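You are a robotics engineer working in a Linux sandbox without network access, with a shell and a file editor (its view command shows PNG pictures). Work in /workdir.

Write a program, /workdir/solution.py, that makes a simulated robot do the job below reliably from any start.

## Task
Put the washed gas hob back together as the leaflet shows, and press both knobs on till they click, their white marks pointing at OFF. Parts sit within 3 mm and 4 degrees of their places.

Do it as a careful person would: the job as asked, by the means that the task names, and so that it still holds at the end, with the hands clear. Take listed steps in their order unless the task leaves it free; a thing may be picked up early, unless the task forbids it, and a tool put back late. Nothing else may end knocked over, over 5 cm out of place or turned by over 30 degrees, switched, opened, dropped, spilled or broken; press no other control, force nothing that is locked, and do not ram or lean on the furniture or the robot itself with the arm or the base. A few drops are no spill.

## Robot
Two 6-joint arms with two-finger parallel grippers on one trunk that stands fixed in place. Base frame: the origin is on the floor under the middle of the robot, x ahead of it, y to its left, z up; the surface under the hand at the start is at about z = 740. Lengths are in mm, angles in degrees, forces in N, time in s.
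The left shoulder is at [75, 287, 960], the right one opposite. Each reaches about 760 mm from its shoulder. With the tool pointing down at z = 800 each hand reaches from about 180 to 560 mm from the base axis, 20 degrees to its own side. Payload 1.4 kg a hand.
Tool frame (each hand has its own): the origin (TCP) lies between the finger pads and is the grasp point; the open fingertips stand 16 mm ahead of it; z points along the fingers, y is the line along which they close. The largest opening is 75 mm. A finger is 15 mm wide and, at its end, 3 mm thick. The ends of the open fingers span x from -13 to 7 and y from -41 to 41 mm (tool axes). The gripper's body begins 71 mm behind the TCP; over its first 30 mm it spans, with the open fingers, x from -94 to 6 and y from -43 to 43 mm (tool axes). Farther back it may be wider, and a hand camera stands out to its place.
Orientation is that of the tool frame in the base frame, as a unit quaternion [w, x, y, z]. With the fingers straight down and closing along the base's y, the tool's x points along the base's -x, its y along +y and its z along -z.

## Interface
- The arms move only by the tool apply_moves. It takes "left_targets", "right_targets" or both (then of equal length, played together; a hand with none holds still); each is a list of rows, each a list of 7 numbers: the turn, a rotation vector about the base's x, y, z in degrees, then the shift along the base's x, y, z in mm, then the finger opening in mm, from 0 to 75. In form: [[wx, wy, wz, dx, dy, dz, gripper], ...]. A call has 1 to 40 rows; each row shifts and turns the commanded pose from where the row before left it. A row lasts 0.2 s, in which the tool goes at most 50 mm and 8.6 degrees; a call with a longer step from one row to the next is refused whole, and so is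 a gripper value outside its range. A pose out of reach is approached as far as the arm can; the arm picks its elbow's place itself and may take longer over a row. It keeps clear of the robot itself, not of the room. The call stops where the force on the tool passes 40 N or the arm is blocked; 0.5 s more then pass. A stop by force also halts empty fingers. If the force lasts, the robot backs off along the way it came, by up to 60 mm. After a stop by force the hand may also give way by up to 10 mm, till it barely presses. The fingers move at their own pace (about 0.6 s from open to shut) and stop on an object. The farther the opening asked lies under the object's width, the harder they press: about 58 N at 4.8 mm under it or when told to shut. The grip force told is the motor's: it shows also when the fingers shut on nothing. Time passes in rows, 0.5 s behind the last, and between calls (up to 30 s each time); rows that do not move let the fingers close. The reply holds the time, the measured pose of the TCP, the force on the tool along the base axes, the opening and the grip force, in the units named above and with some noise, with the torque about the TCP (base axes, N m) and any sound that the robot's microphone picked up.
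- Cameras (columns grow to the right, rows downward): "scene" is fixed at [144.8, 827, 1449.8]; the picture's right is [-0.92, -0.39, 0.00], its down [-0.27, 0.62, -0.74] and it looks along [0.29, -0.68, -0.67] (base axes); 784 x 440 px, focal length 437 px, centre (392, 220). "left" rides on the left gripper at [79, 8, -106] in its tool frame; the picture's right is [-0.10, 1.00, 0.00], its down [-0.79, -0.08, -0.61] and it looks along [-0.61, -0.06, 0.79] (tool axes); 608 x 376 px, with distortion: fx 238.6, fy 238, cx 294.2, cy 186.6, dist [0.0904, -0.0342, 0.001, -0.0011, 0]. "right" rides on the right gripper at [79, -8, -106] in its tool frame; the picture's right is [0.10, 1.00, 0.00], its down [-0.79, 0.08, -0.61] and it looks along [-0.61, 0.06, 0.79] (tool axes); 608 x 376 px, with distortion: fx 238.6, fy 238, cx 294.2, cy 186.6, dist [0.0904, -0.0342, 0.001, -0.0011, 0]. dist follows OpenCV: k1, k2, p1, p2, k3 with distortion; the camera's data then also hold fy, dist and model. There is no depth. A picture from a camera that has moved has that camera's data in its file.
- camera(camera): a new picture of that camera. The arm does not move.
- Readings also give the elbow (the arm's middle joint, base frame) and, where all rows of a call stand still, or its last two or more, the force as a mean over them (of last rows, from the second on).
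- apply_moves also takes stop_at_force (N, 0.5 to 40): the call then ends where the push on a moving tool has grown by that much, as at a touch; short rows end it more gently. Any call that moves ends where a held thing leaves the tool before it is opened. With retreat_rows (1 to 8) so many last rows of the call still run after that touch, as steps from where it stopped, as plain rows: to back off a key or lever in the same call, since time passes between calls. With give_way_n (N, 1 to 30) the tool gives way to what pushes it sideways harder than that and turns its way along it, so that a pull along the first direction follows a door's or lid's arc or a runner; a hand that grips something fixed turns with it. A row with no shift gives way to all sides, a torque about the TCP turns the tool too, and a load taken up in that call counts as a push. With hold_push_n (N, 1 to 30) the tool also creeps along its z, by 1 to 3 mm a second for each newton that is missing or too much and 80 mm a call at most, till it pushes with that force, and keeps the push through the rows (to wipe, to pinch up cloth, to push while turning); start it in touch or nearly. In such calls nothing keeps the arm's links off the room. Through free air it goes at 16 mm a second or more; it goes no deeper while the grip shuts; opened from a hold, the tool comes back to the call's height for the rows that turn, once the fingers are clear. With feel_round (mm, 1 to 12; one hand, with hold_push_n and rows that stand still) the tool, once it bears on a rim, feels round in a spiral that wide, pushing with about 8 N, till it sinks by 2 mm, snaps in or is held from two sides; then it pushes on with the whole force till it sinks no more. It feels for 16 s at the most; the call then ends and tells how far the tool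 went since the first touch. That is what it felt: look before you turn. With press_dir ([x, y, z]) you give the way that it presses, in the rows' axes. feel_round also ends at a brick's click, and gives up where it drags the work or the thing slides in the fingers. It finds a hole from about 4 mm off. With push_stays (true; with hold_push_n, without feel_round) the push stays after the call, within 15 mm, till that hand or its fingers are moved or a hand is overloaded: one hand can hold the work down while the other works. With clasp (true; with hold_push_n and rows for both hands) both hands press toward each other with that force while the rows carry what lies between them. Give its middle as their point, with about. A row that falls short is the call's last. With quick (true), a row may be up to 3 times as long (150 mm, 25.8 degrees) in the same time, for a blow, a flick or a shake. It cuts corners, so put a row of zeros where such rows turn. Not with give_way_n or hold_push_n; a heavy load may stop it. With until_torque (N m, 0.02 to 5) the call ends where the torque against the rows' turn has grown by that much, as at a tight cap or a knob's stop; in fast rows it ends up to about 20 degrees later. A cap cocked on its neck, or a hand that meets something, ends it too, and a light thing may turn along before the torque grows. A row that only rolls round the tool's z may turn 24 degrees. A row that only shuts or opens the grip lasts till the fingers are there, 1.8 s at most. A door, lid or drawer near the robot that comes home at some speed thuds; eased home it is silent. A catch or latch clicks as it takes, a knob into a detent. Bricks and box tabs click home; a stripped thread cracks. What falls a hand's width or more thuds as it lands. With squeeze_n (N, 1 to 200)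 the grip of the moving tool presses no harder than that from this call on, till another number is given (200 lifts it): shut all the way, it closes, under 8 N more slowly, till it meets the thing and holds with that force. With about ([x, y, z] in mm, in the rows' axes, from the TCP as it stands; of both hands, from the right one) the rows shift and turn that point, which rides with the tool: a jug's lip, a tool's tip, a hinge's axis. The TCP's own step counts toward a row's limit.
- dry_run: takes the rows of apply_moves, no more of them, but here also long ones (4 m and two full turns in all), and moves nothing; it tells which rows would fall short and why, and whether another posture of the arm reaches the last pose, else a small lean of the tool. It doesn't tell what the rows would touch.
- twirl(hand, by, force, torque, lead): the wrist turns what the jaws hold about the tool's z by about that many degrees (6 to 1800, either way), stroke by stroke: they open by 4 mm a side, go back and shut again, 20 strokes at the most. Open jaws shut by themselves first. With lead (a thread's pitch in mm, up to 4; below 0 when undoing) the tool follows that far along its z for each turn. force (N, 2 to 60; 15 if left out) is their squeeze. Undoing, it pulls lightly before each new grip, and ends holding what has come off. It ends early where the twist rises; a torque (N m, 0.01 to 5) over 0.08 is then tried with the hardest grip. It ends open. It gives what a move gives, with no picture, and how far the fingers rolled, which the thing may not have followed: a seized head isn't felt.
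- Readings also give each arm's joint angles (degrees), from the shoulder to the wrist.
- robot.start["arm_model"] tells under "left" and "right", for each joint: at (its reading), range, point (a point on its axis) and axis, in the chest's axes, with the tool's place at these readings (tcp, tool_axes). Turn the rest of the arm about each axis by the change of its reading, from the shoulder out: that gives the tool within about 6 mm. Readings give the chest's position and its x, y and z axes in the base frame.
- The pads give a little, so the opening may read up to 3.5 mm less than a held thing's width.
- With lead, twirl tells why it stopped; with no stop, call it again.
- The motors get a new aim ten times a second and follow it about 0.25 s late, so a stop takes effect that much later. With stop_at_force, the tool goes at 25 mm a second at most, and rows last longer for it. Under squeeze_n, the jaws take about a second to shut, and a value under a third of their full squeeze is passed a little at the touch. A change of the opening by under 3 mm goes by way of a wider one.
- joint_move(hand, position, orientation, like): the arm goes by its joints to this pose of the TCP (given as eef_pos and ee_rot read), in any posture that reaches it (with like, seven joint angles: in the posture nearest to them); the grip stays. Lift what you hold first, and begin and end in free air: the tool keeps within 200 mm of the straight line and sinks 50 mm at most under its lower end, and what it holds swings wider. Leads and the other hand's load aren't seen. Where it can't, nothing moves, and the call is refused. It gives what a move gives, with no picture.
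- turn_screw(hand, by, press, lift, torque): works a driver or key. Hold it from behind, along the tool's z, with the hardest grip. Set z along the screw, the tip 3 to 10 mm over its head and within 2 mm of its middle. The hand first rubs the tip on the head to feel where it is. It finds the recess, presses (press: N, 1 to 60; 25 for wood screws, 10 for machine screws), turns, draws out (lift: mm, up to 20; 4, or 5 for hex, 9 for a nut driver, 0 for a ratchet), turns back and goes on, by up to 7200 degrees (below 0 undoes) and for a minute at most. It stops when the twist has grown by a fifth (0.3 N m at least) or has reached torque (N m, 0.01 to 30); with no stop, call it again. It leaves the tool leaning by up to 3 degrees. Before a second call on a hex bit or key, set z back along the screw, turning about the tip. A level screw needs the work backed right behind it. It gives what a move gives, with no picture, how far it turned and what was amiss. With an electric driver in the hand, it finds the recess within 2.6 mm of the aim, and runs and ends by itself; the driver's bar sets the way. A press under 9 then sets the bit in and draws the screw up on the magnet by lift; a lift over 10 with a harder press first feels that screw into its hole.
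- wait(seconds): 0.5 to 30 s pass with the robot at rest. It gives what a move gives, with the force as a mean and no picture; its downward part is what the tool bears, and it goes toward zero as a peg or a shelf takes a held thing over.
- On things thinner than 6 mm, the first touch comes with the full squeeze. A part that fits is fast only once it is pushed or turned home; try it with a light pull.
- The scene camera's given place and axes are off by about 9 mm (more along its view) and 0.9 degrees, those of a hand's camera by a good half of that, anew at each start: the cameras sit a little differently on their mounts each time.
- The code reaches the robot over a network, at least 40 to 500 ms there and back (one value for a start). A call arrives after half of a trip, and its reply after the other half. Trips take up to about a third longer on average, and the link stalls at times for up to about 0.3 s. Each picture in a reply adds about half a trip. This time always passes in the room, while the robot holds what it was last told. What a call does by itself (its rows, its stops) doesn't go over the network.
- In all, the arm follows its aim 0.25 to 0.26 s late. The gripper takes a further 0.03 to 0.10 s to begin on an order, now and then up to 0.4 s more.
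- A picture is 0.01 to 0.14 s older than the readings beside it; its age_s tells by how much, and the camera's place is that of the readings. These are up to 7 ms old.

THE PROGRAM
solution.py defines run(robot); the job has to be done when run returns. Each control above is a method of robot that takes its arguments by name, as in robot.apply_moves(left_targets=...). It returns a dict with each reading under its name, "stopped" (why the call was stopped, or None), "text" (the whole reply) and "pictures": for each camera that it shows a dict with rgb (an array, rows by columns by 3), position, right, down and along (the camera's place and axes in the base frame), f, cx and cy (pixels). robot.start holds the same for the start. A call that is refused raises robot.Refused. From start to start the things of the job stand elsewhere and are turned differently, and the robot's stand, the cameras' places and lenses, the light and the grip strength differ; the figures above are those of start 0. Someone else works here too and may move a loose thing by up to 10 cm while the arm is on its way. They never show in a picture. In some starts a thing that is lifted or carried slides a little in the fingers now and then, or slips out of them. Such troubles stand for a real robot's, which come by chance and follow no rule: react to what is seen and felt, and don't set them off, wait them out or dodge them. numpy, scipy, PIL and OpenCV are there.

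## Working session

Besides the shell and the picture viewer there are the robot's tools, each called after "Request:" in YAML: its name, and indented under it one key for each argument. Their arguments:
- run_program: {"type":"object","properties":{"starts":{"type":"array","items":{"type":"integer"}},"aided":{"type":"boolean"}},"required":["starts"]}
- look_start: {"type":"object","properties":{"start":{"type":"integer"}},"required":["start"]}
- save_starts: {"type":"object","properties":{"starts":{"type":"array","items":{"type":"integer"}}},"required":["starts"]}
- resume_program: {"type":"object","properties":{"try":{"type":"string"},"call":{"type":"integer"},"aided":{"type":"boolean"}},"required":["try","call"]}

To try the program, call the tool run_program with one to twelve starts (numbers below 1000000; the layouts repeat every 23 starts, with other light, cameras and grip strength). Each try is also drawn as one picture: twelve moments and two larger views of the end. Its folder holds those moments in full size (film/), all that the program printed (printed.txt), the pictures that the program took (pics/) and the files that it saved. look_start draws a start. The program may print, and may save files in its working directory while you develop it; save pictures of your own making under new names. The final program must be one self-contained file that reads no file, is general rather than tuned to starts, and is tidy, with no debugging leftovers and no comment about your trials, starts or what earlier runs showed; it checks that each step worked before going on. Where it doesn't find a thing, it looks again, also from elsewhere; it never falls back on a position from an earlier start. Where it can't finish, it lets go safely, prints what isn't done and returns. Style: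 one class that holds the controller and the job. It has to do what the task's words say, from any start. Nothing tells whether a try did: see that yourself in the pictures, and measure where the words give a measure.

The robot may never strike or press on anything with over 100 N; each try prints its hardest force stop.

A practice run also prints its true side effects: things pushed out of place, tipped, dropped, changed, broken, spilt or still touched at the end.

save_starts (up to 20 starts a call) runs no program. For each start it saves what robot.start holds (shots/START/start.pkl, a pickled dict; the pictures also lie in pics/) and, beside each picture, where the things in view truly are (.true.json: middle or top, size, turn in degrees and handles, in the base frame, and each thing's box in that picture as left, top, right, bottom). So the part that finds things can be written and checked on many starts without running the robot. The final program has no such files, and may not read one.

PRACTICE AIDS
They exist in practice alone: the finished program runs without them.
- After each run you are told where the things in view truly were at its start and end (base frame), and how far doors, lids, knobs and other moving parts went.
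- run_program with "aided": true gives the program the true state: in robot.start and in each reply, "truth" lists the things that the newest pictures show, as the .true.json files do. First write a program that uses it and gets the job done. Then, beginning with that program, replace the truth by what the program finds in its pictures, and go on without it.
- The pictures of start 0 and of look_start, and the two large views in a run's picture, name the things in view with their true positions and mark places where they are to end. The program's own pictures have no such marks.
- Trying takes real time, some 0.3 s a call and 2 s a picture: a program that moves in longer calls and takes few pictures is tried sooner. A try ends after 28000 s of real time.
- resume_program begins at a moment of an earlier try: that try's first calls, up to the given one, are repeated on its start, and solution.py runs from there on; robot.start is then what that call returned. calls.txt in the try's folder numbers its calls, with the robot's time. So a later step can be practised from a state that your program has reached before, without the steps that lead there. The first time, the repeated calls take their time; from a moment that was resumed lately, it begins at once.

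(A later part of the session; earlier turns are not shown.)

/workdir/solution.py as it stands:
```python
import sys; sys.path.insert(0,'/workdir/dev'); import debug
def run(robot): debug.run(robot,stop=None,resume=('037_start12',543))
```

```bash
cd /workdir; cat dev/models.py dev/arm.py dev/build.py dev/usedev.sh
```

```text
from geo import *
# ---------------------------------------------------------------- the hob and its parts

TABLE, PLATE_HEIGHT = 740.0, 51.0
HOB_HALF = np.array([190.0, 122.5])

# The hob's frame: the origin in the middle of its plate, x to the right and y to the back, as in the leaflet.
BURNERS = [(-93.0, 36.0), (93.0, 36.0)]
SPINDLES = [(-93.0, -86.0), (93.0, -86.0)]
SOCKETS = np.array([(x + 66 * i, y + 66 * j) for x, y in BURNERS for i, j in ((1, 1), (-1, 1), (-1, -1), (1, -1))])
HOB = solid(box(PLATE, (-187, 187), (-120, 120), (-39, 0), pitch=9),
            *[lathe(METAL, [(24, 0), (24, 17.5), (22.5, 19), (bore + 1, 19), (bore, 18), (bore, 0)], at, (2, 3, 5))
              for at, bore in zip(BURNERS, (16.2, 11.55))],
            *[lathe(BLACK, [(9.3, 0), (9.3, 6.4), (5.1, 6.4), (5.1, 0)], at) for at in SOCKETS],
            *[lathe([METAL, METAL, BRASS, BRASS], [(12.4, 0), (11, 7), (3, 7), (3, 21.7), (0, 21.7)], at)
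              for at in SPINDLES])

RING = solid(lathe([BLACK, BLACK, GLOSS, BLACK, GLOSS, BLACK],
                   [(25.1, 0), (51.7, 0), (56, 16), (52.8, 16), (48.9, 3), (25.1, 3), (25.1, 0)], faint=(6,)))
BEZEL = solid(lathe(METAL, [(13, 0), (20, 0), (19, 9), (13, 9), (13, 0)], faint=(0,)))
KNOB = solid(lathe(BLACK, [(0, 0), (16.85, 0), (15.7, 17.35), (0, 17.35)]),
             hull(BLACK, [(i * x, j * y, z) for i in (1, -1) for j in (1, -1) for x, y, z in (
                 (5.35, 13.7, 17.35), (4.15, 14.9, 17.35), (5.35, 13.7, 28.6), (4.15, 14.9, 28.6), (4.15, 13.7, 29.8))], 1.5),
             box(WHITE, (-2.15, 2.15), (1.9, 13.65), (29.25, 30), pitch=1.2))
SUPPORT = solid(*[body for yaw in range(0, 360, 90) for body in (
    box(BLACK, (-69.6, 69.6), (62.3, 69.6), (25.4, 33.6), yaw, pitch=4),
    box(BLACK, (-3, 3), (34.6, 69.3), (35.3, 49.5), yaw),
    lathe(BLACK, [(0, 0), (2.5, 0), (3.9, 2), (3.9, 25.4)], apply(pose(yaw=yaw), (66, 66, 0))[:2], faint=(3,)))])


def crown(radius, spigot, bore):
    return solid(lathe(BRASS, [(bore, 0), (spigot, 0), (spigot, 8.2), (radius, 8.2), (radius, 19), (bore, 19), (bore, 0)],
                       faint=(0, 2)))


def cap(radius, spigot):
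    return solid(lathe(BLACK, [(0, 0), (spigot, 0), (spigot, 7.1), (radius, 7.1), (radius, 14.8), (.6 * radius, 15.8),
                               (0, 16.5)], faint=(2, 5)))


def kind(name, model, weight, seats, level, engage, width, tip, grips=((0, 0, 0),), period=0):
    """One kind of part, with its weight in newtons.

    seats, level: where its underside belongs, in the hob's frame.
    engage: how far above that it first meets its seat.
    width, tip, grips: its width between the fingers, how high the fingertips stand over its underside,
        and the spots where it can be gripped (ahead and to the left of its middle, as the hand faces; the hand's roll).
    period: the turn after which it looks the same; 0 for a round part.
    """
    return SimpleNamespace(name=name, model=model, weight=weight, seats=[pose((*at, level)) for at in seats],
                           engage=engage, width=width, tip=tip, grips=grips, period=period, height=model.points[:, 2].max(),
                           radius=np.hypot(*model.points[:, :2].T).max(), brass="crown" in name,
                           opening=min(width + (22 if width > 10 else 16), 75))


KINDS = [
    kind("drip ring", RING, 1.1, BURNERS, 0, 19, 3.5, 5.5, grips=((0, 51.4, -15), (0, -51.4, 15))),
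    kind("large burner crown", crown(29, 15.2, 12.7), 1.5, BURNERS[:1], 11, 8, 58, 7),
    kind("small burner crown", crown(22, 10.5, 8.4), 1.0, BURNERS[1:], 11, 8, 44, 9.7),
    kind("large burner cap", cap(29.3, 12), 1.6, BURNERS[:1], 23, 7, 59, 7.8),
    kind("small burner cap", cap(22.3, 7.6), 1.0, BURNERS[1:], 23, 7, 45, 7.8),
    kind("pan support", SUPPORT, 4.4, BURNERS, 0, 6.5, 6, 32, grips=((-47, 0, 0),), period=90),
    kind("knob bezel", BEZEL, 0.3, SPINDLES, 0, 7, 40, 1.5),
    kind("hob knob", KNOB, 0.4, SPINDLES, 9, 13, 33, 5, period=360),
]
STEPS = [(kind, index) for kind in KINDS for index in range(len(kind.seats))]


def hob_guesses(view, camera, others):
    """Poses of the hob in the camera that would explain eight dark spots as its sockets."""
    spots = dark_spots(view, others)
    rays = np.c_[spots, np.ones(len(spots))] @ camera[:3, :3].T
    flat = (rays[:, 0] + 1j * rays[:, 1]) * (camera[2, 3] - TABLE - PLATE_HEIGHT) / np.maximum(-rays[:, 2], .05)
    sockets, matches = SOCKETS @ [1, 1j], {}
    for i, j in np.argwhere(np.abs(np.abs(flat[:, None] - flat) - 135) < 35):
        for k in range(4):
            laid = flat[i] + (sockets - sockets[k]) * (flat[j] - flat[i]) / (sockets[(k + 1) % 4] - sockets[k])
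            gaps = np.abs(laid[:, None] - flat)
            nearest = tuple(np.where(gaps.min(1) < 20, gaps.argmin(1), -1))
            matches[nearest] = max(np.maximum(1 - (gaps.min(1) / 25) ** 2, 0).sum(), matches.get(nearest, 0))
    guesses = []
    for nearest in map(np.array, sorted(matches, key=matches.get, reverse=True)[:4]):
        if (nearest >= 0).sum() >= 4:
            points = np.c_[SOCKETS, np.full(8, 4.0)][nearest >= 0]
            _, turn, at = cv2.solvePnP(points, spots[nearest[nearest >= 0]], np.eye(3), None, flags=cv2.SOLVEPNP_SQPNP)
            guess = pose(at.ravel(), rot(turn.ravel()))
            guesses += [guess, guess @ pose((0, 2 * BURNERS[0][1], 0), yaw=180)]
    return guesses


def mark_fits(view, place):
    """Whether the picture allows a knob's white mark to be on that end of its bar where this pose has it."""
    p = apply(place, [[(x, end * y, 30) for x in (-1, 0, 1) for y in (5, 8, 11)] for end in (1, -1)])
    here, opposite = sample(view.grey, pixels(view, p[..., :2] / p[..., 2:])).mean(1)
    return here > opposite - 10


def colour_fits(view, kind, place, others):
    """Whether the picture shows this kind's colour where the part would be."""
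    if kind.model is SUPPORT:
        return True
    steps = np.linspace(-1.5, 1.5, 21) * kind.radius
    p = apply(place, [(x, y, kind.height / 2) for x in steps for y in steps])
    xy = p[:, :2] / np.maximum(p[:, 2:], 1)
    xy = xy[in_frame(view, pixels(view, xy))]
    own, other = cast_all([(kind.model, place)], xy)[0], cast_all(others, xy)[0]
    if (own < other).sum() < 5 or np.isinf(own).sum() < 5:
        return False
    rgb = sample(view.rgb, pixels(view, xy)[None])[0]
    red, green, blue = np.median(rgb[own < other], axis=0) / np.percentile(rgb[np.isinf(own)], 70, axis=0)
    if kind.model is BEZEL and green < .4 or kind.model is KNOB and green > .55:
        return False
    return kind.brass == (red - blue > .16 * (red + blue) + .03)
from geo import *
# ---------------------------------------------------------------- the arms

DOWN = np.diag([-1.0, 1.0, -1.0])
SHOULDER_OFFSET, UPPER_ARM, FOREARM, FOREARM_CRANK, WRIST = 20.0, 264.0, 252.2, np.radians(13.76), 74.0
WRIST_TO_TCP = np.array([44.0, 0.0, 167.0])
# The elbow is kept well bent, since a stretched arm is unsteady and falls short of its readings.
JOINT_LOW, JOINT_HIGH = np.radians([[-100, -30, 31, -88, -88, -118], [100, 118, 168, 88, 88, 118]])


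def facing(azimuth, tilt):
    """The tool's axes: pointing down, then tilted forward and swung to the azimuth."""
    return rot([0, 0, np.radians(azimuth)]) @ rot([0, -np.radians(tilt), 0]) @ DOWN


def forward(shoulder, q):
    """The tool's pose at joint angles q (swing, shoulder, elbow, pitch, roll, twist)."""
    bends = np.array([q[1], q[1] + q[2] - FOREARM_CRANK, q[1] + q[2] + q[3]])
    links = np.array([UPPER_ARM, FOREARM, WRIST])
    swing = rot([0, 0, q[0]])
    axes = swing @ rot([0, bends[2] - np.pi, 0]) @ rot([q[4], 0, 0]) @ rot([0, 0, q[5]]) @ DOWN
    wrist = swing @ [SHOULDER_OFFSET + links @ np.sin(bends), 0, links @ np.cos(bends)]
    return pose(shoulder + wrist + axes @ WRIST_TO_TCP, axes)


def inverse(shoulder, tool):
    """The joint angles for a pose of the tool; beyond reach, the elbow's falls under its range."""
    x, y, z = tool[:3, 3] - tool[:3, :3] @ WRIST_TO_TCP - shoulder
    swing = np.arctan2(y, x)
    m = rot([0, 0, -swing]) @ tool[:3, :3] @ DOWN
    pitch = np.pi + np.arctan2(m[0, 2], m[2, 2])
    out, up = np.hypot(x, y) - SHOULDER_OFFSET - WRIST * np.sin(pitch), z - WRIST * np.cos(pitch)
    cosine = (out * out + up * up - UPPER_ARM ** 2 - FOREARM ** 2) / (2 * UPPER_ARM * FOREARM)
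    bend = np.arccos(np.clip(cosine, -1, 1))
    lift = np.arctan2(out, up) - np.arctan2(FOREARM * np.sin(bend), UPPER_ARM + FOREARM * np.cos(bend))
    elbow = bend + FOREARM_CRANK - max(cosine - 1, 0)
    return np.array([swing, lift, elbow, pitch - lift - elbow, -np.arcsin(m[1, 2]), np.arctan2(m[1, 0], m[1, 1])])


# An arm's calibration: what lies between its readings and the truth, with the values and spreads expected.
OFFSETS, SAG, PLAY, BASE, MOUNT, LOCAL, LENGTH = (*[slice(6 * i, 6 * i + 6) for i in range(6)], 36)
EXPECTED = np.r_[np.zeros(12), np.radians([-.15, 0, 0, 0, -.07, 0]), np.zeros(18), -2.0]
DOUBT = np.r_[np.radians([1, 1, 1, 3.5, 3.5, 3.5]), np.radians([0, .3, .3, .5, .3, 0]), np.radians([.08, .03, .03, .08, .08, .1]),
              30, 30, 10, np.radians([1, 1, 6]), 3.5, 3.5, 8, np.radians([.5, .5, .5]),
              .5, .5, .5, np.radians([.12, .12, .12]), 3.0]
SURPRISE = np.r_[np.zeros(18), 3, 3, 0, np.radians([0, 0, .7]), np.zeros(6), 3, 3, 3, np.radians([.4, .4, .4]), 0]
PLAY_WIDTH = np.radians(.15)
STIFFNESS = np.array([80, 80, 80, 10, 10, 10]) * 1000.0      # N mm for each radian that a joint is off its aim


def levers(q):
    """A measure of the arm's own weight on each joint."""
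    upper, fore, hand = np.sin([q[1], q[1] + q[2] - FOREARM_CRANK, q[1] + q[2] + q[3]])
    return np.array([0, upper + fore + .4 * hand, fore + .4 * hand, hand, np.sin(q[4]), 0])


def friction_lag(q):
    """By how much each moving joint trails its aim."""
    return np.radians([.24, .17 + .33 * levers(q)[1], .33, .47, .43, .38])


def yielding(q, point, heading=(0, 0, -1)):
    """How far the joints give way for each newton that pulls at this point of the tool."""
    return heading @ forward(0, q)[:3, :3] @ jacobian(lambda angles: forward(0, angles) @ pose(point), q)[:3] / STIFFNESS


def droop(q, play, x):
    """By how much the true joint angles lie above their readings."""
    return x[OFFSETS] + x[SAG] * levers(q) + x[PLAY] * play


def true_tool(arm, q, x):
    """The tool's true pose at the joint readings q, by the calibration x."""
    tool = forward(0, q + droop(q, arm.play, x)) @ pose((0, 0, x[LENGTH]))
    return nudged(pose(arm.shoulder), x[BASE]) @ nudged(tool, x[LOCAL])


def joints_for(arm, tool):
    """The joint readings at which the tool truly has this pose."""
    x = arm.calibration
    tool = inv(nudged(pose(arm.shoulder), x[BASE])) @ tool @ inv(nudged(pose((0, 0, x[LENGTH])), x[LOCAL]))
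    q = inverse(0, tool)
    return q - droop(q - x[OFFSETS], arm.play, x)


def rates_of(arm, frame):
    """How a frame that rides on the tool shifts and turns with each joint, along and about the world's axes."""
    axes = (true_tool(arm, arm.q, arm.calibration) @ frame)[:3, :3]
    return np.kron(np.eye(2), axes) @ jacobian(lambda q: true_tool(arm, q, arm.calibration) @ frame, arm.q)


def room_in_joints(q):
    """Degrees from the nearest joint limit."""
    return np.degrees(np.minimum(q - JOINT_LOW, JOINT_HIGH - q).min(-1))


FINGERTIP, PAD = 16.4, np.array([-1.0, 0.0, 10.0])
HAND_BODY = solid(box(HAND, (-94, 7), (-66, 66), (-102, -57), pitch=80))
BODY_FRONT, BODY_SIDE, BODY_TOP = 162, 450, 863         # the plate that carries the arms
BODY = solid(box(HAND, (-100, BODY_FRONT + 5), (-BODY_SIDE, BODY_SIDE), (820, BODY_TOP + 2), pitch=500))


@lru_cache(maxsize=200)
def fingers(opening):
    tip = [(6, 0, 16.4), (6, 2.6, 16.4), (-6.1, 0, 15.4), (6, 7.4, -10.8), (6, 0, -10.8), (-20, 1, -2)]
    root = [(-6.1, 0, 15.4), (6, 7.4, -10.8), (6, 0, -10.8), (6, 22.4, -46.4), (6, 24.2, -59), (6, 3, -59),
            (-48.5, 1.5, -23), (-66, 3, -38), (-66, 3, -59)]
    return solid(*[hull(HAND, [(x, side * (y + opening / 2), z) for x, y, z in corners])
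                   for side in (1, -1) for corners in (tip, root)])


def hand_balls(arm, opening):
    """Balls (x, y, z, radius) that stand for the hand; the first twelve make the ends of the fingers."""
    finger = [(5, 1.5, 15, 1.5), (-6, 1.5, 15, 1.5), (4, 3, 3, 2.5), (-17, 2, 6, 2), (2, 4, -10, 4), (-27, 2, -3, 2),
              (0, 8, -24, 7), (-3, 12, -42, 10), (-38, 3, -13, 3), (-48, 3, -23, 3), (-64, 4, -40, 4)]
    body = [(x, y, z, 12) for x in (-84, -44, -4) for y in (-54, -18, 18, 54) for z in (-70, -95)]
    return np.array([(x, side * (y + opening / 2), z, r) for x, y, z, r in finger for side in (1, -1)] + body
                    + [(*arm.mount[:3, 3] + [9, 0, -13], 22), (40, 0, -110, 16), (-44, 0, -130, 42), (-44, 0, -175, 42)])


def wrist_ball(q):
    """The ball, in the tool's frame, that stands for the motor ahead of the wrist."""
    return [*(rot([0, 0, -q[5]]) @ [60, 0, 0] @ DOWN - WRIST_TO_TCP), 48]


def grasp_pose(kind, at, azimuth, tilt, grip):
    """The tool's pose for gripping a part whose underside is at this point."""
    axes, t = facing(0, tilt), np.radians(tilt)
    spot = pose(at, yaw=azimuth) @ pose((*grip[:2], kind.tip), rot([np.radians(grip[2]), 0, 0]))
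    return spot @ pose((-(axes @ PAD)[0], 0, FINGERTIP * np.cos(t) + 6 * abs(np.sin(t))), axes)
"""Concatenates the sources into the self-contained solution.py."""
import re
HEAD='''"""Puts a gas hob back together with two soft arms.

The hand cameras fit edge models of the hob and its parts to each picture. The hob also serves as the
calibration target that tells where each hand truly is. Every part is picked, lined up over its seat by
sight, lowered and checked, in the order of the leaflet; the knobs are pressed on till they click.
"""
'''
parts=[re.sub(r'^from (geo|arm|models) import \*\n','',open(f'/workdir/dev/{n}.py').read(),flags=re.M).strip('\n') for n in ('geo','models','arm','job')]
open('/workdir/solution.py','w').write(HEAD+'\n\n\n'.join(parts)+'\n')
cat > /workdir/solution.py <<'F'
import sys; sys.path.insert(0,'/workdir/dev'); import debug
def run(robot): debug.run(robot,stop=None)
F
```

```bash
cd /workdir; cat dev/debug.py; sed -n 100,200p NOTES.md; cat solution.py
```

```text
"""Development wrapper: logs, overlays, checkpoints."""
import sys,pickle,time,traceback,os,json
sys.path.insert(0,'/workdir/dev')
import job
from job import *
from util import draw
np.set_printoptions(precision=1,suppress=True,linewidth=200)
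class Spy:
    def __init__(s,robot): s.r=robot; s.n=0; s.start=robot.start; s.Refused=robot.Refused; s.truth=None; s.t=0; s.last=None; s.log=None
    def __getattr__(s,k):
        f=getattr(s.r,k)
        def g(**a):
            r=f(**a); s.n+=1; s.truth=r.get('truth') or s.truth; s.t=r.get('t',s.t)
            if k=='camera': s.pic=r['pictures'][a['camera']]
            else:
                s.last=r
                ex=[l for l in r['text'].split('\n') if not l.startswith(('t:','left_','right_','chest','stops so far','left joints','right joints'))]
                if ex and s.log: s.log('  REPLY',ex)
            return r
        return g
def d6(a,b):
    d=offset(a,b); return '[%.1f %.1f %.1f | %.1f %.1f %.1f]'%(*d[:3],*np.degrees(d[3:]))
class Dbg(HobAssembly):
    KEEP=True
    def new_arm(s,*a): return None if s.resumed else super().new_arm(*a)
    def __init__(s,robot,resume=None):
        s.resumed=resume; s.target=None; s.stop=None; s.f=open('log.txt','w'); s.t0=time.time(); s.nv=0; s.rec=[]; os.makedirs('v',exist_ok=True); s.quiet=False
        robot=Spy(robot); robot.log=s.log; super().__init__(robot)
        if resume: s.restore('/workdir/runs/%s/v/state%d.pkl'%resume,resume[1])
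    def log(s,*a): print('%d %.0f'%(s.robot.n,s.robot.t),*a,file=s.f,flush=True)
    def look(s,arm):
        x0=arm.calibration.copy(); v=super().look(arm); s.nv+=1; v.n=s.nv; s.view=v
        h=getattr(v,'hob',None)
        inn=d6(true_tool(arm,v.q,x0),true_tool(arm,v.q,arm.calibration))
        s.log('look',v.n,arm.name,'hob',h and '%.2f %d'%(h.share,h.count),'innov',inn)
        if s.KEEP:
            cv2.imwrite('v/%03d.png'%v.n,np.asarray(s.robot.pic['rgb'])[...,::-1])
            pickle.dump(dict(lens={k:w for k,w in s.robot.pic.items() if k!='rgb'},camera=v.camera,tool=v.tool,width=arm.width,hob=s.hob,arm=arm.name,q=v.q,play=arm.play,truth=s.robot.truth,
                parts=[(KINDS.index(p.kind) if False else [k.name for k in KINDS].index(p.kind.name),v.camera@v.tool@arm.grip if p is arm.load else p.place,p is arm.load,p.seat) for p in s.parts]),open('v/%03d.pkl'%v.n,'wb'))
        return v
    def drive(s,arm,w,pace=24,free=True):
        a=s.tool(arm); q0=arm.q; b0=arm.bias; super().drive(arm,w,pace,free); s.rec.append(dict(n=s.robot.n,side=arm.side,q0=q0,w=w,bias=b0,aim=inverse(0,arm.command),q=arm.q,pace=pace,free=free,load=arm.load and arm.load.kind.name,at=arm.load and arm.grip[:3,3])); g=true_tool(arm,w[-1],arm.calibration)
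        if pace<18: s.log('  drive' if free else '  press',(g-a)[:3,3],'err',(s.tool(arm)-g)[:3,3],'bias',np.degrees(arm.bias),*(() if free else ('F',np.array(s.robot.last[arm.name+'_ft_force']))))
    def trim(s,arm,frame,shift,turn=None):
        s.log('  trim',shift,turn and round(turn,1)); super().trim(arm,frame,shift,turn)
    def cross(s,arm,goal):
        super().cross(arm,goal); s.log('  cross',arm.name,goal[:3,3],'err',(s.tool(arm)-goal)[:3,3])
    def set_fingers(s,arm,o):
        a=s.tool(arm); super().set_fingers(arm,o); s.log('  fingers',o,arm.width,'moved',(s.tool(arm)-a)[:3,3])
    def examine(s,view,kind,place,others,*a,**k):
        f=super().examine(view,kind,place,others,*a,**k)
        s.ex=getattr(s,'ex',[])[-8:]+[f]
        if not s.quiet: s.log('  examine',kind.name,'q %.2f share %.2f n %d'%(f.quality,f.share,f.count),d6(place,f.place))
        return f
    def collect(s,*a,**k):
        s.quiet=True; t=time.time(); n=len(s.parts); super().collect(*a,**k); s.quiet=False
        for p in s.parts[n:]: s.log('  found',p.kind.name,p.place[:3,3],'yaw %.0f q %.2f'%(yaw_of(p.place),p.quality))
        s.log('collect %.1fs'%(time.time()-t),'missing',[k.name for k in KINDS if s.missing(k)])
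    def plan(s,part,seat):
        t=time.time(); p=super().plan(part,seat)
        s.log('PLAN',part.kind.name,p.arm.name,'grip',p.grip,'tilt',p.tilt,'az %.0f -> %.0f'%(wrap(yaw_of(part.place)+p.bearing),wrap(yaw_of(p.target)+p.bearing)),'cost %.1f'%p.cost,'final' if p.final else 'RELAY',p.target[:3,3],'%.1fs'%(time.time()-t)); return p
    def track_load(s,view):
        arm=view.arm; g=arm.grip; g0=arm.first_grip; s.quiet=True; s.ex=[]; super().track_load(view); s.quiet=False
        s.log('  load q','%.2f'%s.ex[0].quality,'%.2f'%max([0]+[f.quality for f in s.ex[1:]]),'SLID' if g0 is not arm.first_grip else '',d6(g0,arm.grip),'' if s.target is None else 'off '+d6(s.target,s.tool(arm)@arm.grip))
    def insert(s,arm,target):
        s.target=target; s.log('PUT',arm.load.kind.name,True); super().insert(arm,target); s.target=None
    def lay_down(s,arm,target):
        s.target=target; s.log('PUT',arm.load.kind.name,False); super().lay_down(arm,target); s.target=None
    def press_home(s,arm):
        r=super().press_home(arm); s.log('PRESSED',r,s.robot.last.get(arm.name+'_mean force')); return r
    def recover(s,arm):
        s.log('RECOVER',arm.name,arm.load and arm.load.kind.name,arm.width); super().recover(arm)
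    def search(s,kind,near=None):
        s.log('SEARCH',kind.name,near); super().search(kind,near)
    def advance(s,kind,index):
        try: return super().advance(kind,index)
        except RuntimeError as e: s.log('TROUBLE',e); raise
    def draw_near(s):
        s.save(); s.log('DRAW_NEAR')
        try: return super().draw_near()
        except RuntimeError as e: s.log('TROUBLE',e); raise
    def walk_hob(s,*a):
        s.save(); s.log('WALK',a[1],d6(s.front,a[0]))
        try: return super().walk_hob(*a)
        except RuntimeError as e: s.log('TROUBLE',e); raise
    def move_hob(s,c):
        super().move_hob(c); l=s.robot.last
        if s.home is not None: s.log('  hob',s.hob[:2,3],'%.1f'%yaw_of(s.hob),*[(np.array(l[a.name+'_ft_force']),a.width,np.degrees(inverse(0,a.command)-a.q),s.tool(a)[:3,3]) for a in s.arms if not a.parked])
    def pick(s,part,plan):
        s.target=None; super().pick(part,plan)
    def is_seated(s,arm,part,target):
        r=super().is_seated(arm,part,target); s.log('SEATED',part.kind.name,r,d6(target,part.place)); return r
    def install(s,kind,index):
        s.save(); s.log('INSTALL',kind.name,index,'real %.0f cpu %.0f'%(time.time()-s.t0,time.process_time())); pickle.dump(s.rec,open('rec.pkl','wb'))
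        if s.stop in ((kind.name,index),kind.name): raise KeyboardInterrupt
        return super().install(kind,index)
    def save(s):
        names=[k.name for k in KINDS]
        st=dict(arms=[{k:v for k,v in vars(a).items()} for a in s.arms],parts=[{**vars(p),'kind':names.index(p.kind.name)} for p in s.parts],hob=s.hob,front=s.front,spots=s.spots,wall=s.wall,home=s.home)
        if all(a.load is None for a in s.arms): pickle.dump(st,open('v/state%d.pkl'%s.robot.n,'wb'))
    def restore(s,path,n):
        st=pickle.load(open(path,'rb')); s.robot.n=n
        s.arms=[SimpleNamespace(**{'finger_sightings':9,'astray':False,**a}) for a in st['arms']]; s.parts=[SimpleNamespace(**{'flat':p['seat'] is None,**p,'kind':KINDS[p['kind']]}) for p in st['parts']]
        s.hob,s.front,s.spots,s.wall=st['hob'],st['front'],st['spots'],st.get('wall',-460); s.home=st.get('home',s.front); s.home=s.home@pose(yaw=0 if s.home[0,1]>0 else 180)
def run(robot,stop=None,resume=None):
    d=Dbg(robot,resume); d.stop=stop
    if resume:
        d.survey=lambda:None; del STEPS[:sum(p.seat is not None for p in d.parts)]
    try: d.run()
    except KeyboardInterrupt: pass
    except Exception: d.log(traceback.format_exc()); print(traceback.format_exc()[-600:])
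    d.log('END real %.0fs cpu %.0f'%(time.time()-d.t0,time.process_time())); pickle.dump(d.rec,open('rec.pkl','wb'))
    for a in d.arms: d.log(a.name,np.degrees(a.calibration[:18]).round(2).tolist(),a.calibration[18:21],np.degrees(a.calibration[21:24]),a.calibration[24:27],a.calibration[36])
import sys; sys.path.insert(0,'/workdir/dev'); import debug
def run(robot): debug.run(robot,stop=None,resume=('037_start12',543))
```

```bash
cd /workdir; cat runs/038_start12/log.txt | cut -c1-220 | head -120; cat /tmp/th.py; cat /tmp/full.py
```

```text
543 0 RECOVER left None 61.4
544 1115   fingers 75 75.1 moved [-0.   0.   1.8]
545 1117   drive [-3.9  1.1 39.6] err [ 1.5 -0.5 -1.7] bias [ 0.  -0.3  0.8 -0.7  0.1  0.2]
545 1117 RECOVER right None 46.8
545 1117 WALK 1 [-10.7 144.9 0.0 | 0.0 0.0 1.2]
546 1124   cross left [ 220.   374.6 1020. ] err [ 0.9  0.1 -2.7]
547 1132   cross right [ 351.5 -168.4  778.4] err [-1.1 -0.8  1.8]
548 1132 look 1 right hob 0.78 107 innov [-0.6 1.0 -0.2 | -0.2 0.1 0.0]
549 1134   drive [16.3  1.2 -1.2] err [ 1.4 -2.2 -0.5] bias [ 0.1 -0.2  0.3 -0.1 -0.  -0. ]
550 1134 look 2 right hob 0.75 101 innov [-0.4 -0.1 -0.1 | -0.0 -0.0 -0.0]
551 1136   drive [14.7 -0.7  0.3] err [-6.3 -1.7 -1.3] bias [-0.2 -0.2 -0.1 -0.   0.2  0.1]
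552 1138   hob [518.9 -10.8] 89.6 (array([-12.2,   1.8,   2. ]), 3.2, array([-1.6, -0.3, -1.9, -2.8,  0.7,  1.4]), array([ 376.2, -171.2,  776.1]))
553 1140   hob [519.  -10.8] 89.7 (array([-15.3,   1.7,   4.8]), 3.1, array([-1.9, -0.5, -2.4, -4. ,  0.5,  1.5]), array([ 376.4, -171. ,  776. ]))
554 1141   hob [519.1 -10.8] 89.7 (array([-18. ,   1.6,   4.7]), 3.1, array([-2.1, -0.6, -2.8, -5.3,  0.5,  1.8]), array([ 376.6, -171. ,  776.2]))
555 1143   hob [519.2 -10.8] 89.7 (array([-18.5,   2.2,   4.8]), 2.9, array([-2.3, -0.7, -3.2, -6.5,  0.4,  2.2]), array([ 376.7, -170.9,  776.3]))
556 1144   hob [519.4 -10.8] 89.8 (array([-19.5,   1.6,   1.7]), 2.9, array([-2.5, -0.9, -3.6, -7.7,  0.3,  2.5]), array([ 377.1, -170.5,  776.6]))
557 1146   hob [519.5 -10.8] 89.8 (array([-21.4,   0.1,   4.3]), 2.7, array([-2.7, -1. , -4.1, -8.8,  0.2,  2.7]), array([ 377.3, -170.5,  776.7]))
558 1148   hob [520.6 -10.8] 90.2 (array([-22.6,  -1.4,   3. ]), 2.5, array([-2.5, -1.2, -4.4, -9.7, -0.1,  2.8]), array([ 379.4, -170.5,  777.7]))
559 1149   hob [523.3 -10.7] 90.9 (array([-21.2,  -0.6,   2.7]), 2.5, array([ -2.3,  -1.4,  -4.7, -10.7,  -0.3,   2.3]), array([ 384.2, -171.3,  779.1]))
560 1151   hob [526.7 -10.6] 92.0 (array([-22.8,  -1.5,   4.1]), 2.5, array([ -2.3,  -1.1,  -4.6, -10.8,   0.2,   2.3]), array([ 390.5, -171.9,  781.4]))
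561 1152   hob [531.1 -10.4] 93.3 (array([-20.4,   0.2,   5.1]), 2.7, array([ -2.1,  -0.9,  -4.6, -10.6,   0.7,   2.1]), array([ 398.7, -173. ,  784.4]))
562 1154   hob [535.2 -10.2] 94.5 (array([-21.4,  -1.6,   4.6]), 2.9, array([ -2.4,  -0.6,  -4.9, -10.5,   1.3,   2.3]), array([ 406.2, -173.5,  786.5]))
563 1156   hob [540.5  -9.7] 96.2 (array([-21.7,  -1.5,   5.4]), 2.9, array([ -2.2,  -0.6,  -4.6, -10.4,   1.9,   2.3]), array([ 416.1, -174. ,  789. ]))
565 1159   fingers 3 3.4 moved [ 0.1  0.  -0. ]
566 1161   drive [-37.7   0.8   0.1] err [1.1 0.2 0.6] bias [-0.1 -0.2 -0.  -0.1  0.1  0. ]
567 1168   cross right [469.  -53.6 949. ] err [ 0.1 -0.1  1. ]
568 1168   hob [540.   -7.9] 96.0 (array([0.7, 1. , 0.4]), 75.1, array([-0.1, -0. , -0.1, -0.1,  0.1, -0.2]), array([468.9, -53.9, 949.7]))
568 1168   hob [539.9  -7.8] 96.0 (array([0.7, 1. , 0.4]), 75.1, array([-0.1, -0. , -0.1, -0.1,  0.1, -0.2]), array([468.9, -53.9, 949.7]))
568 1168 look 3 right hob None innov [0.3 0.0 0.1 | 0.1 0.0 0.0]
568 1168 WALK 1 [6.5 123.7 0.0 | 0.0 0.0 -5.3]
569 1181   cross right [ 220. -350. 1020.] err [ 0.9 -1.   0.9]
570 1189   cross left [358.2 132.8 778.4] err [-3.7  3.3 -0.1]
571 1189 look 4 left hob 0.81 110 innov [1.1 3.0 1.0 | -0.2 0.1 -0.1]
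572 1192   drive [15.6 -3.9 -1.9] err [-2.5  4.4 -0.9] bias [ 0.1 -0.1  0.5 -0.4  0.   0.1]
573 1192 look 5 left hob 0.81 109 innov [-1.3 -0.5 -0.3 | -0.0 -0.1 0.1]
574 1194   drive [18.6  0.1  1.4] err [-3.8  3.1 -1.8] bias [ 0.2 -0.1  0.3 -0.4 -0.1 -0. ]
575 1195   hob [540.2  -7.8] 96.0 (array([-9.4,  0.2,  4.8]), 1.6, array([ 1.8,  0.2, -1.3, -2.9, -0.2, -1.4]), array([385. , 139.6, 777.1]))
576 1197   hob [540.4  -7.8] 95.9 (array([-14.9,   0.2,   5.8]), 1.6, array([ 2.2,  0.1, -1.7, -3.9,  0.1, -1.4]), array([385.3, 139.4, 777.1]))
577 1199   hob [540.6  -7.8] 95.8 (array([-16. ,  -1.5,   4.1]), 1.4, array([ 2.5, -0. , -2. , -4.9,  0.5, -1.7]), array([385.8, 139.5, 777.4]))
578 1200   hob [540.8  -7.7] 95.8 (array([-18.1,  -4.2,   4.6]), 1.4, array([ 2.8, -0.1, -2.4, -6. ,  0.8, -2. ]), array([386.1, 139.6, 777.7]))
579 1202   hob [540.9  -7.7] 95.8 (array([-19.1,  -1.8,   5.1]), 1.3, array([ 3.2, -0.2, -2.7, -7.1,  0.9, -2.3]), array([386.2, 139.6, 777.7]))
580 1203   hob [540.9  -7.7] 95.8 (array([-21.6,  -1.5,   5.5]), 1.3, array([ 3.4, -0.3, -3. , -8.2,  1.3, -2.6]), array([386.3, 139.6, 777.7]))
581 1205   hob [542.9  -7.5] 95.1 (array([-21.9,  -0.5,   3.7]), 1.3, array([ 3.1, -0.4, -3.2, -8.7,  1.8, -2.2]), array([390. , 141. , 779.6]))
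582 1206   hob [546.5  -7.2] 94.1 (array([-18.7,  -1.6,   2.4]), 1.3, array([ 3.1, -0.3, -3.4, -9.6,  1.9, -2. ]), array([396.3, 142.7, 782. ]))
583 1208   hob [550.2  -7. ] 92.9 (array([-22.4,  -0.9,   5. ]), 1.3, array([ 3. , -0.1, -3.7, -9.3,  1.5, -2. ]), array([403.1, 144.7, 783.9]))
584 1210   hob [554.9  -6.8] 91.5 (array([-20.6,  -1.1,   4.3]), 1.3, array([ 2.9,  0.1, -3.5, -9.7,  1. , -2. ]), array([411.6, 146.6, 786.4]))
585 1211   hob [559.7  -6.8] 90.1 (array([-20.1,  -0.1,   4.7]), 1.3, array([ 3.1, -0. , -3.5, -9.6, -0.3, -2. ]), array([420.4, 148.3, 788.3]))
587 1214   fingers 3 2.0 moved [ 0.1 -0.1  0.1]
588 1217   drive [-37.8  -4.8   0.4] err [0.3 0.6 0.5] bias [ 0.1  0.1  0.2 -0.5  0.1 -0.1]
589 1223   cross left [488.6  37.8 949.2] err [ 0.5  0.9 -2.7]
590 1223   hob [559.  -10.5] 90.2 (array([-0.2,  1.1,  0. ]), 75.1, array([-0.1,  0.1, -0.5,  0.1, -0.2,  0.2]), array([489.6,  36.4, 947.6]))
590 1223   hob [559.1 -10.5] 90.2 (array([-0.2,  1.1,  0. ]), 75.1, array([-0.1,  0.1, -0.5,  0.1, -0.2,  0.2]), array([489.6,  36.4, 947.6]))
590 1223 look 6 left hob None innov [-2.0 -1.7 -0.4 | 0.1 -0.1 0.1]
590 1223 WALK 1 [-9.0 104.6 0.0 | 0.0 0.0 0.6]
591 1239   cross left [ 220.   374.7 1020. ] err [2.  1.5 0.6]
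592 1247   cross right [ 393.6 -170.   778.4] err [ 1.2 -1.8  2.5]
593 1247 look 7 right hob 0.76 100 innov [0.8 0.3 0.2 | -0.0 0.1 0.1]
594 1249   drive [13.8  2.5 -2.2] err [0.9 0.8 0.3] bias [-0.1 -0.1  0.  -0.1  0.2  0. ]
595 1249 look 8 right hob 0.80 104 innov [0.0 0.0 -0.2 | -0.0 0.0 0.0]
596 1251   drive [14.7 -1.9 -0.4] err [-5.4  0.7 -1.1] bias [-0.4  0.  -0.3 -0.2  0.3  0.2]
597 1252   hob [559.4 -10.5] 90.3 (array([-13.6,   1.6,   5.5]), 3.1, array([-1.6,  0.1, -2.4, -2.6,  1. ,  1.2]), array([ 419.1, -170.3,  777.2]))
598 1254   hob [559.6 -10.5] 90.3 (array([-17.4,  -0.4,   6.5]), 3.1, array([-1.9, -0. , -2.8, -4.1,  1. ,  1.4]), array([ 419.5, -170.3,  777.1]))
599 1256   hob [559.7 -10.5] 90.4 (array([-16.8,   1.5,   7.4]), 3.1, array([-2.1, -0.2, -3.3, -5.4,  1.1,  1.8]), array([ 419.8, -170.1,  777.3]))
600 1257   hob [559.9 -10.5] 90.4 (array([-21.5,   0.3,   6.2]), 2.9, array([-2.3, -0.3, -3.7, -6.8,  1. ,  2.1]), array([ 420.2, -169.9,  777.4]))
601 1259   hob [560.  -10.5] 90.5 (array([-20.9,   2.2,   7.7]), 2.9, array([-2.5, -0.5, -4.2, -8. ,  1.1,  2.3]), array([ 420.4, -170. ,  777.4]))
602 1260   hob [561.1 -10.5] 90.8 (array([-20.1,   0.9,   5.2]), 2.9, array([-2.4, -0.7, -4.5, -9.2,  0.9,  2.3]), array([ 422.3, -169.6,  778.7]))
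603 1262   REPLY ['stopped in row 5 (right hand): the force on the tool passed its limit at 40 N (the readings are from after the stop); the commanded pose is now the measured one']
603 1262 TROUBLE the right arm was stopped: stopped in row 5 (right hand): the force on the tool passed its limit at 40 N (the readings are from after the stop); the commanded pose is now the measured one
603 1262 RECOVER left None 75.1
603 1262 RECOVER right None 3.4
604 1263   fingers 17.4 17.3 moved [-1.6 -0.  -1. ]
606 1266   drive [-0.1  0.3 39.9] err [ 2.4 -0.5 -2. ] bias [-0.4 -0.3 -0.1  0.   0.3  0.2]
606 1266 WALK 1 [-7.9 102.6 0.0 | 0.0 0.0 -0.0]
607 1274   cross right [ 220. -350. 1020.] err [-0.4  0.1 -0.2]
608 1281   cross left [490.2  34.4 949.2] err [ 3.4  1.2 -1.4]
609 1281   hob [561.7  -9.3] 90.8 (array([ 0.7, -0.3,  0.7]), 75.1, array([ 0.2, -0.4,  0.7, -0.4,  0.4, -0.2]), array([493.6,  35.6, 947.8]))
609 1281   hob [561.7  -9.4] 90.8 (array([ 0.7, -0.3,  0.7]), 75.1, array([ 0.2, -0.4,  0.7, -0.4,  0.4, -0.2]), array([493.6,  35.6, 947.8]))
609 1281 look 9 left hob None innov [-0.0 -0.0 -0.0 | 0.0 -0.0 0.0]
610 1297   cross left [393.7 147.3 778.4] err [1.6 0.6 1.5]
611 1297 look 10 left hob 0.82 103 innov [1.4 1.7 1.3 | 0.0 0.2 -0.2]
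612 1299   drive [11.7 -1.1 -2. ] err [-0.5 -1.   0.7] bias [ 0.1  0.4  0.3 -1.1  0.1 -0.2]
613 1299 look 11 left hob 0.86 105 innov [-1.1 -0.4 -0.2 | 0.0 -0.1 0.0]
614 1301   drive [16.   2.8 -0.6] err [-3.2  0.9 -0.1] bias [ 0.2  0.5  0.1 -1.1  0.1 -0.2]
615 1303   hob [562.3  -9.3] 90.6 (array([-12.4,  -1.1,   4.2]), 1.8, array([ 1.6,  0.7, -1.6, -4.2, -0.5, -1.2]), array([421.9, 149.3, 778. ]))
616 1304   hob [562.4  -9.3] 90.6 (array([-15.5,  -0.3,   6.4]), 1.6, array([ 1.9,  0.6, -2.1, -5.4, -0.3, -1.5]), array([422.2, 149.1, 777.9]))
617 1306   hob [562.5  -9.2] 90.6 (array([-19.4,  -0.2,   7. ]), 1.6, array([ 2.2,  0.5, -2.5, -6.8, -0.3, -1.6]), array([422.3, 149.1, 778.1]))
618 1308   hob [562.6  -9.1] 90.5 (array([-19.4,  -0.5,   5.7]), 1.4, array([ 2.4,  0.4, -2.9, -7.9, -0.1, -1.9]), array([422.5, 149. , 778.4]))
619 1309   hob [562.7  -9.1] 90.5 (array([-20.3,  -1. ,   6.7]), 1.4, array([ 2.6,  0.3, -3.4, -9.1,  0. , -2.2]), array([422.7, 148.8, 778.5]))
620 1311   hob [563.4  -9. ] 90.3 (array([-19.3,  -2. ,   4.7]), 1.4, array([  2.6,   0.1,  -3.6, -10.3,   0.1,  -2.4]), array([424. , 148.4, 778.9]))
621 1312   hob [565.3  -8.9] 89.7 (array([-21.4,   1.2,   4.7]), 1.3, array([  2.5,  -0. ,  -4. , -11.1,   0.5,  -2.5]), array([427.6, 149.2, 780.3]))
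622 1314   hob [568.8  -8.9] 88.7 (array([-18.8,   0.8,   2.2]), 1.3, array([  2.4,  -0. ,  -4.2, -12.1,   0.6,  -2.4]), array([434.1, 150.1, 782.5]))
623 1316   hob [571.6  -8.9] 87.8 (array([-25.8,   1.9,   6.7]), 1.3, array([  2.7,   0.1,  -4.4, -12.3,  -0.2,  -2.4]), array([439.2, 150.9, 783.9]))
624 1317   hob [575.7  -9.1] 86.6 (array([-21.3,   0.7,   3.6]), 1.3, array([  2.6,   0.2,  -4.2, -12. ,  -0.5,  -2.3]), array([446.9, 151.5, 786.4]))
625 1319   hob [580.3  -9.4] 85.2 (array([-21.9,   0.8,   8.3]), 1.4, array([  2.5,   0.3,  -4.3, -11.6,  -0.9,  -2.4]), array([455.7, 152.7, 788.6]))
627 1322   fingers 3 2.0 moved [ 0.1 -0.1  0.1]
628 1324   drive [-37.9  -1.6  -0. ] err [ 1.9 -0.2 -1.3] bias [ 0.1  0.4  0.4 -1.4  0.2 -0.1]
629 1331   cross left [490.4  45.  936. ] err [ 3.7 -1.7 -4.7]
630 1331   hob [580.1 -14.4] 85.2 (array([-1.2,  0.3, -0.8]), 74.7, array([-0. , -0.4,  0.3, -0.2,  1. ,  0.1]), array([494.6,  41.9, 932.8]))
630 1331 look 12 left hob None innov [-1.8 -1.0 -0.6 | -0.0 -0.1 0.1]
630 1331 WALK 1 [-20.1 79.8 0.0 | 0.0 0.0 5.5]
631 1343   cross left [490.6  40.7 936. ] err [ 6.1  1.9 -1.4]
632 1343   hob [580.1 -14.5] 86.1 (array([-3.4,  0.8, -0.3]), 74.7, array([ 0.1,  0.1,  0.3, -0.1,  0.2, -0.1]), array([496.7,  42.5, 934.6]))
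632 1343   hob [581.2 -14.2] 84.8 (array([-3.4,  0.8, -0.3]), 74.7, array([ 0.1,  0.1,  0.3, -0.1,  0.2, -0.1]), array([496.7,  42.5, 934.6]))
632 1343 look 13 left hob None innov [-0.0 -0.0 -0.0 | -0.0 -0.0 0.0]
633 1359   cross left [ 220.   372.9 1020. ] err [ 5.5  0.8 -0.6]
634 1366   cross right [507.8 -55.2 949. ] err [ 2.1 -3.2  6.4]
635 1366 look 14 right hob None innov [-0.4 -0.2 -0.1 | 0.0 -0.0 -0.0]
635 1366 TROUBLE the hob is not where it was moved to
635 1366 RECOVER left None 74.7
635 1366 RECOVER right None 75.1
636 1375   fingers 75 75.1 moved [ 0.6 -0.6  0.2]
637 1378   drive [-7.1 -3.8 39.9] err [-0.2 -3.1 -2.3] bias [-0.3 -0.2 -0.4  0.1  0.3  0.2]
637 1378 WALK 1 [-20.8 72.3 0.0 | 0.0 0.0 5.9]
638 1383   cross right [ 220. -350. 1020.] err [ 1.9 -0.5  3.6]
639 1390   cross left [491.6  40.7 936. ] err [ 4.2 -2.2 -3.9]
640 1390 look 15 left hob None innov [-0.0 -0.0 -0.0 | -0.0 -0.0 0.0]
641 1406   cross left [ 220.   372.9 1020. ] err [ 5.7  1.7 -1.9]
642 1413   cross right [507.8 -55.2 949. ] err [ 2.4 -1.9  3.7]
643 1413 look 16 right hob None innov [-0.0 -0.0 -0.0 | 0.0 -0.0 -0.0]
643 1413 TROUBLE the hob is not where it was moved to
import sys; sys.path.insert(0,'/workdir/dev')
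from off import *
run=sys.argv[1]
for n in map(int,sys.argv[2:]):
    v=view(run,n); place=v.hobthing[0][1]; others=v.hand+v.things
    fs=[fit(v,HOB,place,spread((15,15,1),(.3,.3,8)),others,(12,8,5,3,2,2),place@pose(shift,yaw=turn)) for turn in range(-12,13,4) for shift in ((0,0,0),(0,12,0),(0,-12,0),(12,0,0),(-12,0,0))]
    fs.sort(key=lambda f:-f.share)
    print(n,[(round(f.share,2),f.count,offset(place,f.place)[[0,1,5]].round(2)*[1,1,57]) for f in fs[:12:3]])
import sys; sys.path.insert(0,'/workdir/dev')
from off import *
run=sys.argv[1]; ims=[]
for n in map(int,sys.argv[2:]):
    v=view(run,n); im=draw(v,v.hobthing+v.things,others=v.hand,k=2,crop=False); im=cv2.resize(im,None,fx=.65,fy=.65,interpolation=cv2.INTER_AREA); cv2.putText(im,str(n),(3,14),0,.5,(0,255,255),1); ims.append(im)
if len(ims)%2: ims.append(0*ims[0])
cv2.imwrite('/tmp/p.png',np.vstack([np.hstack(ims[i:i+2]) for i in range(0,len(ims),2)]))
```

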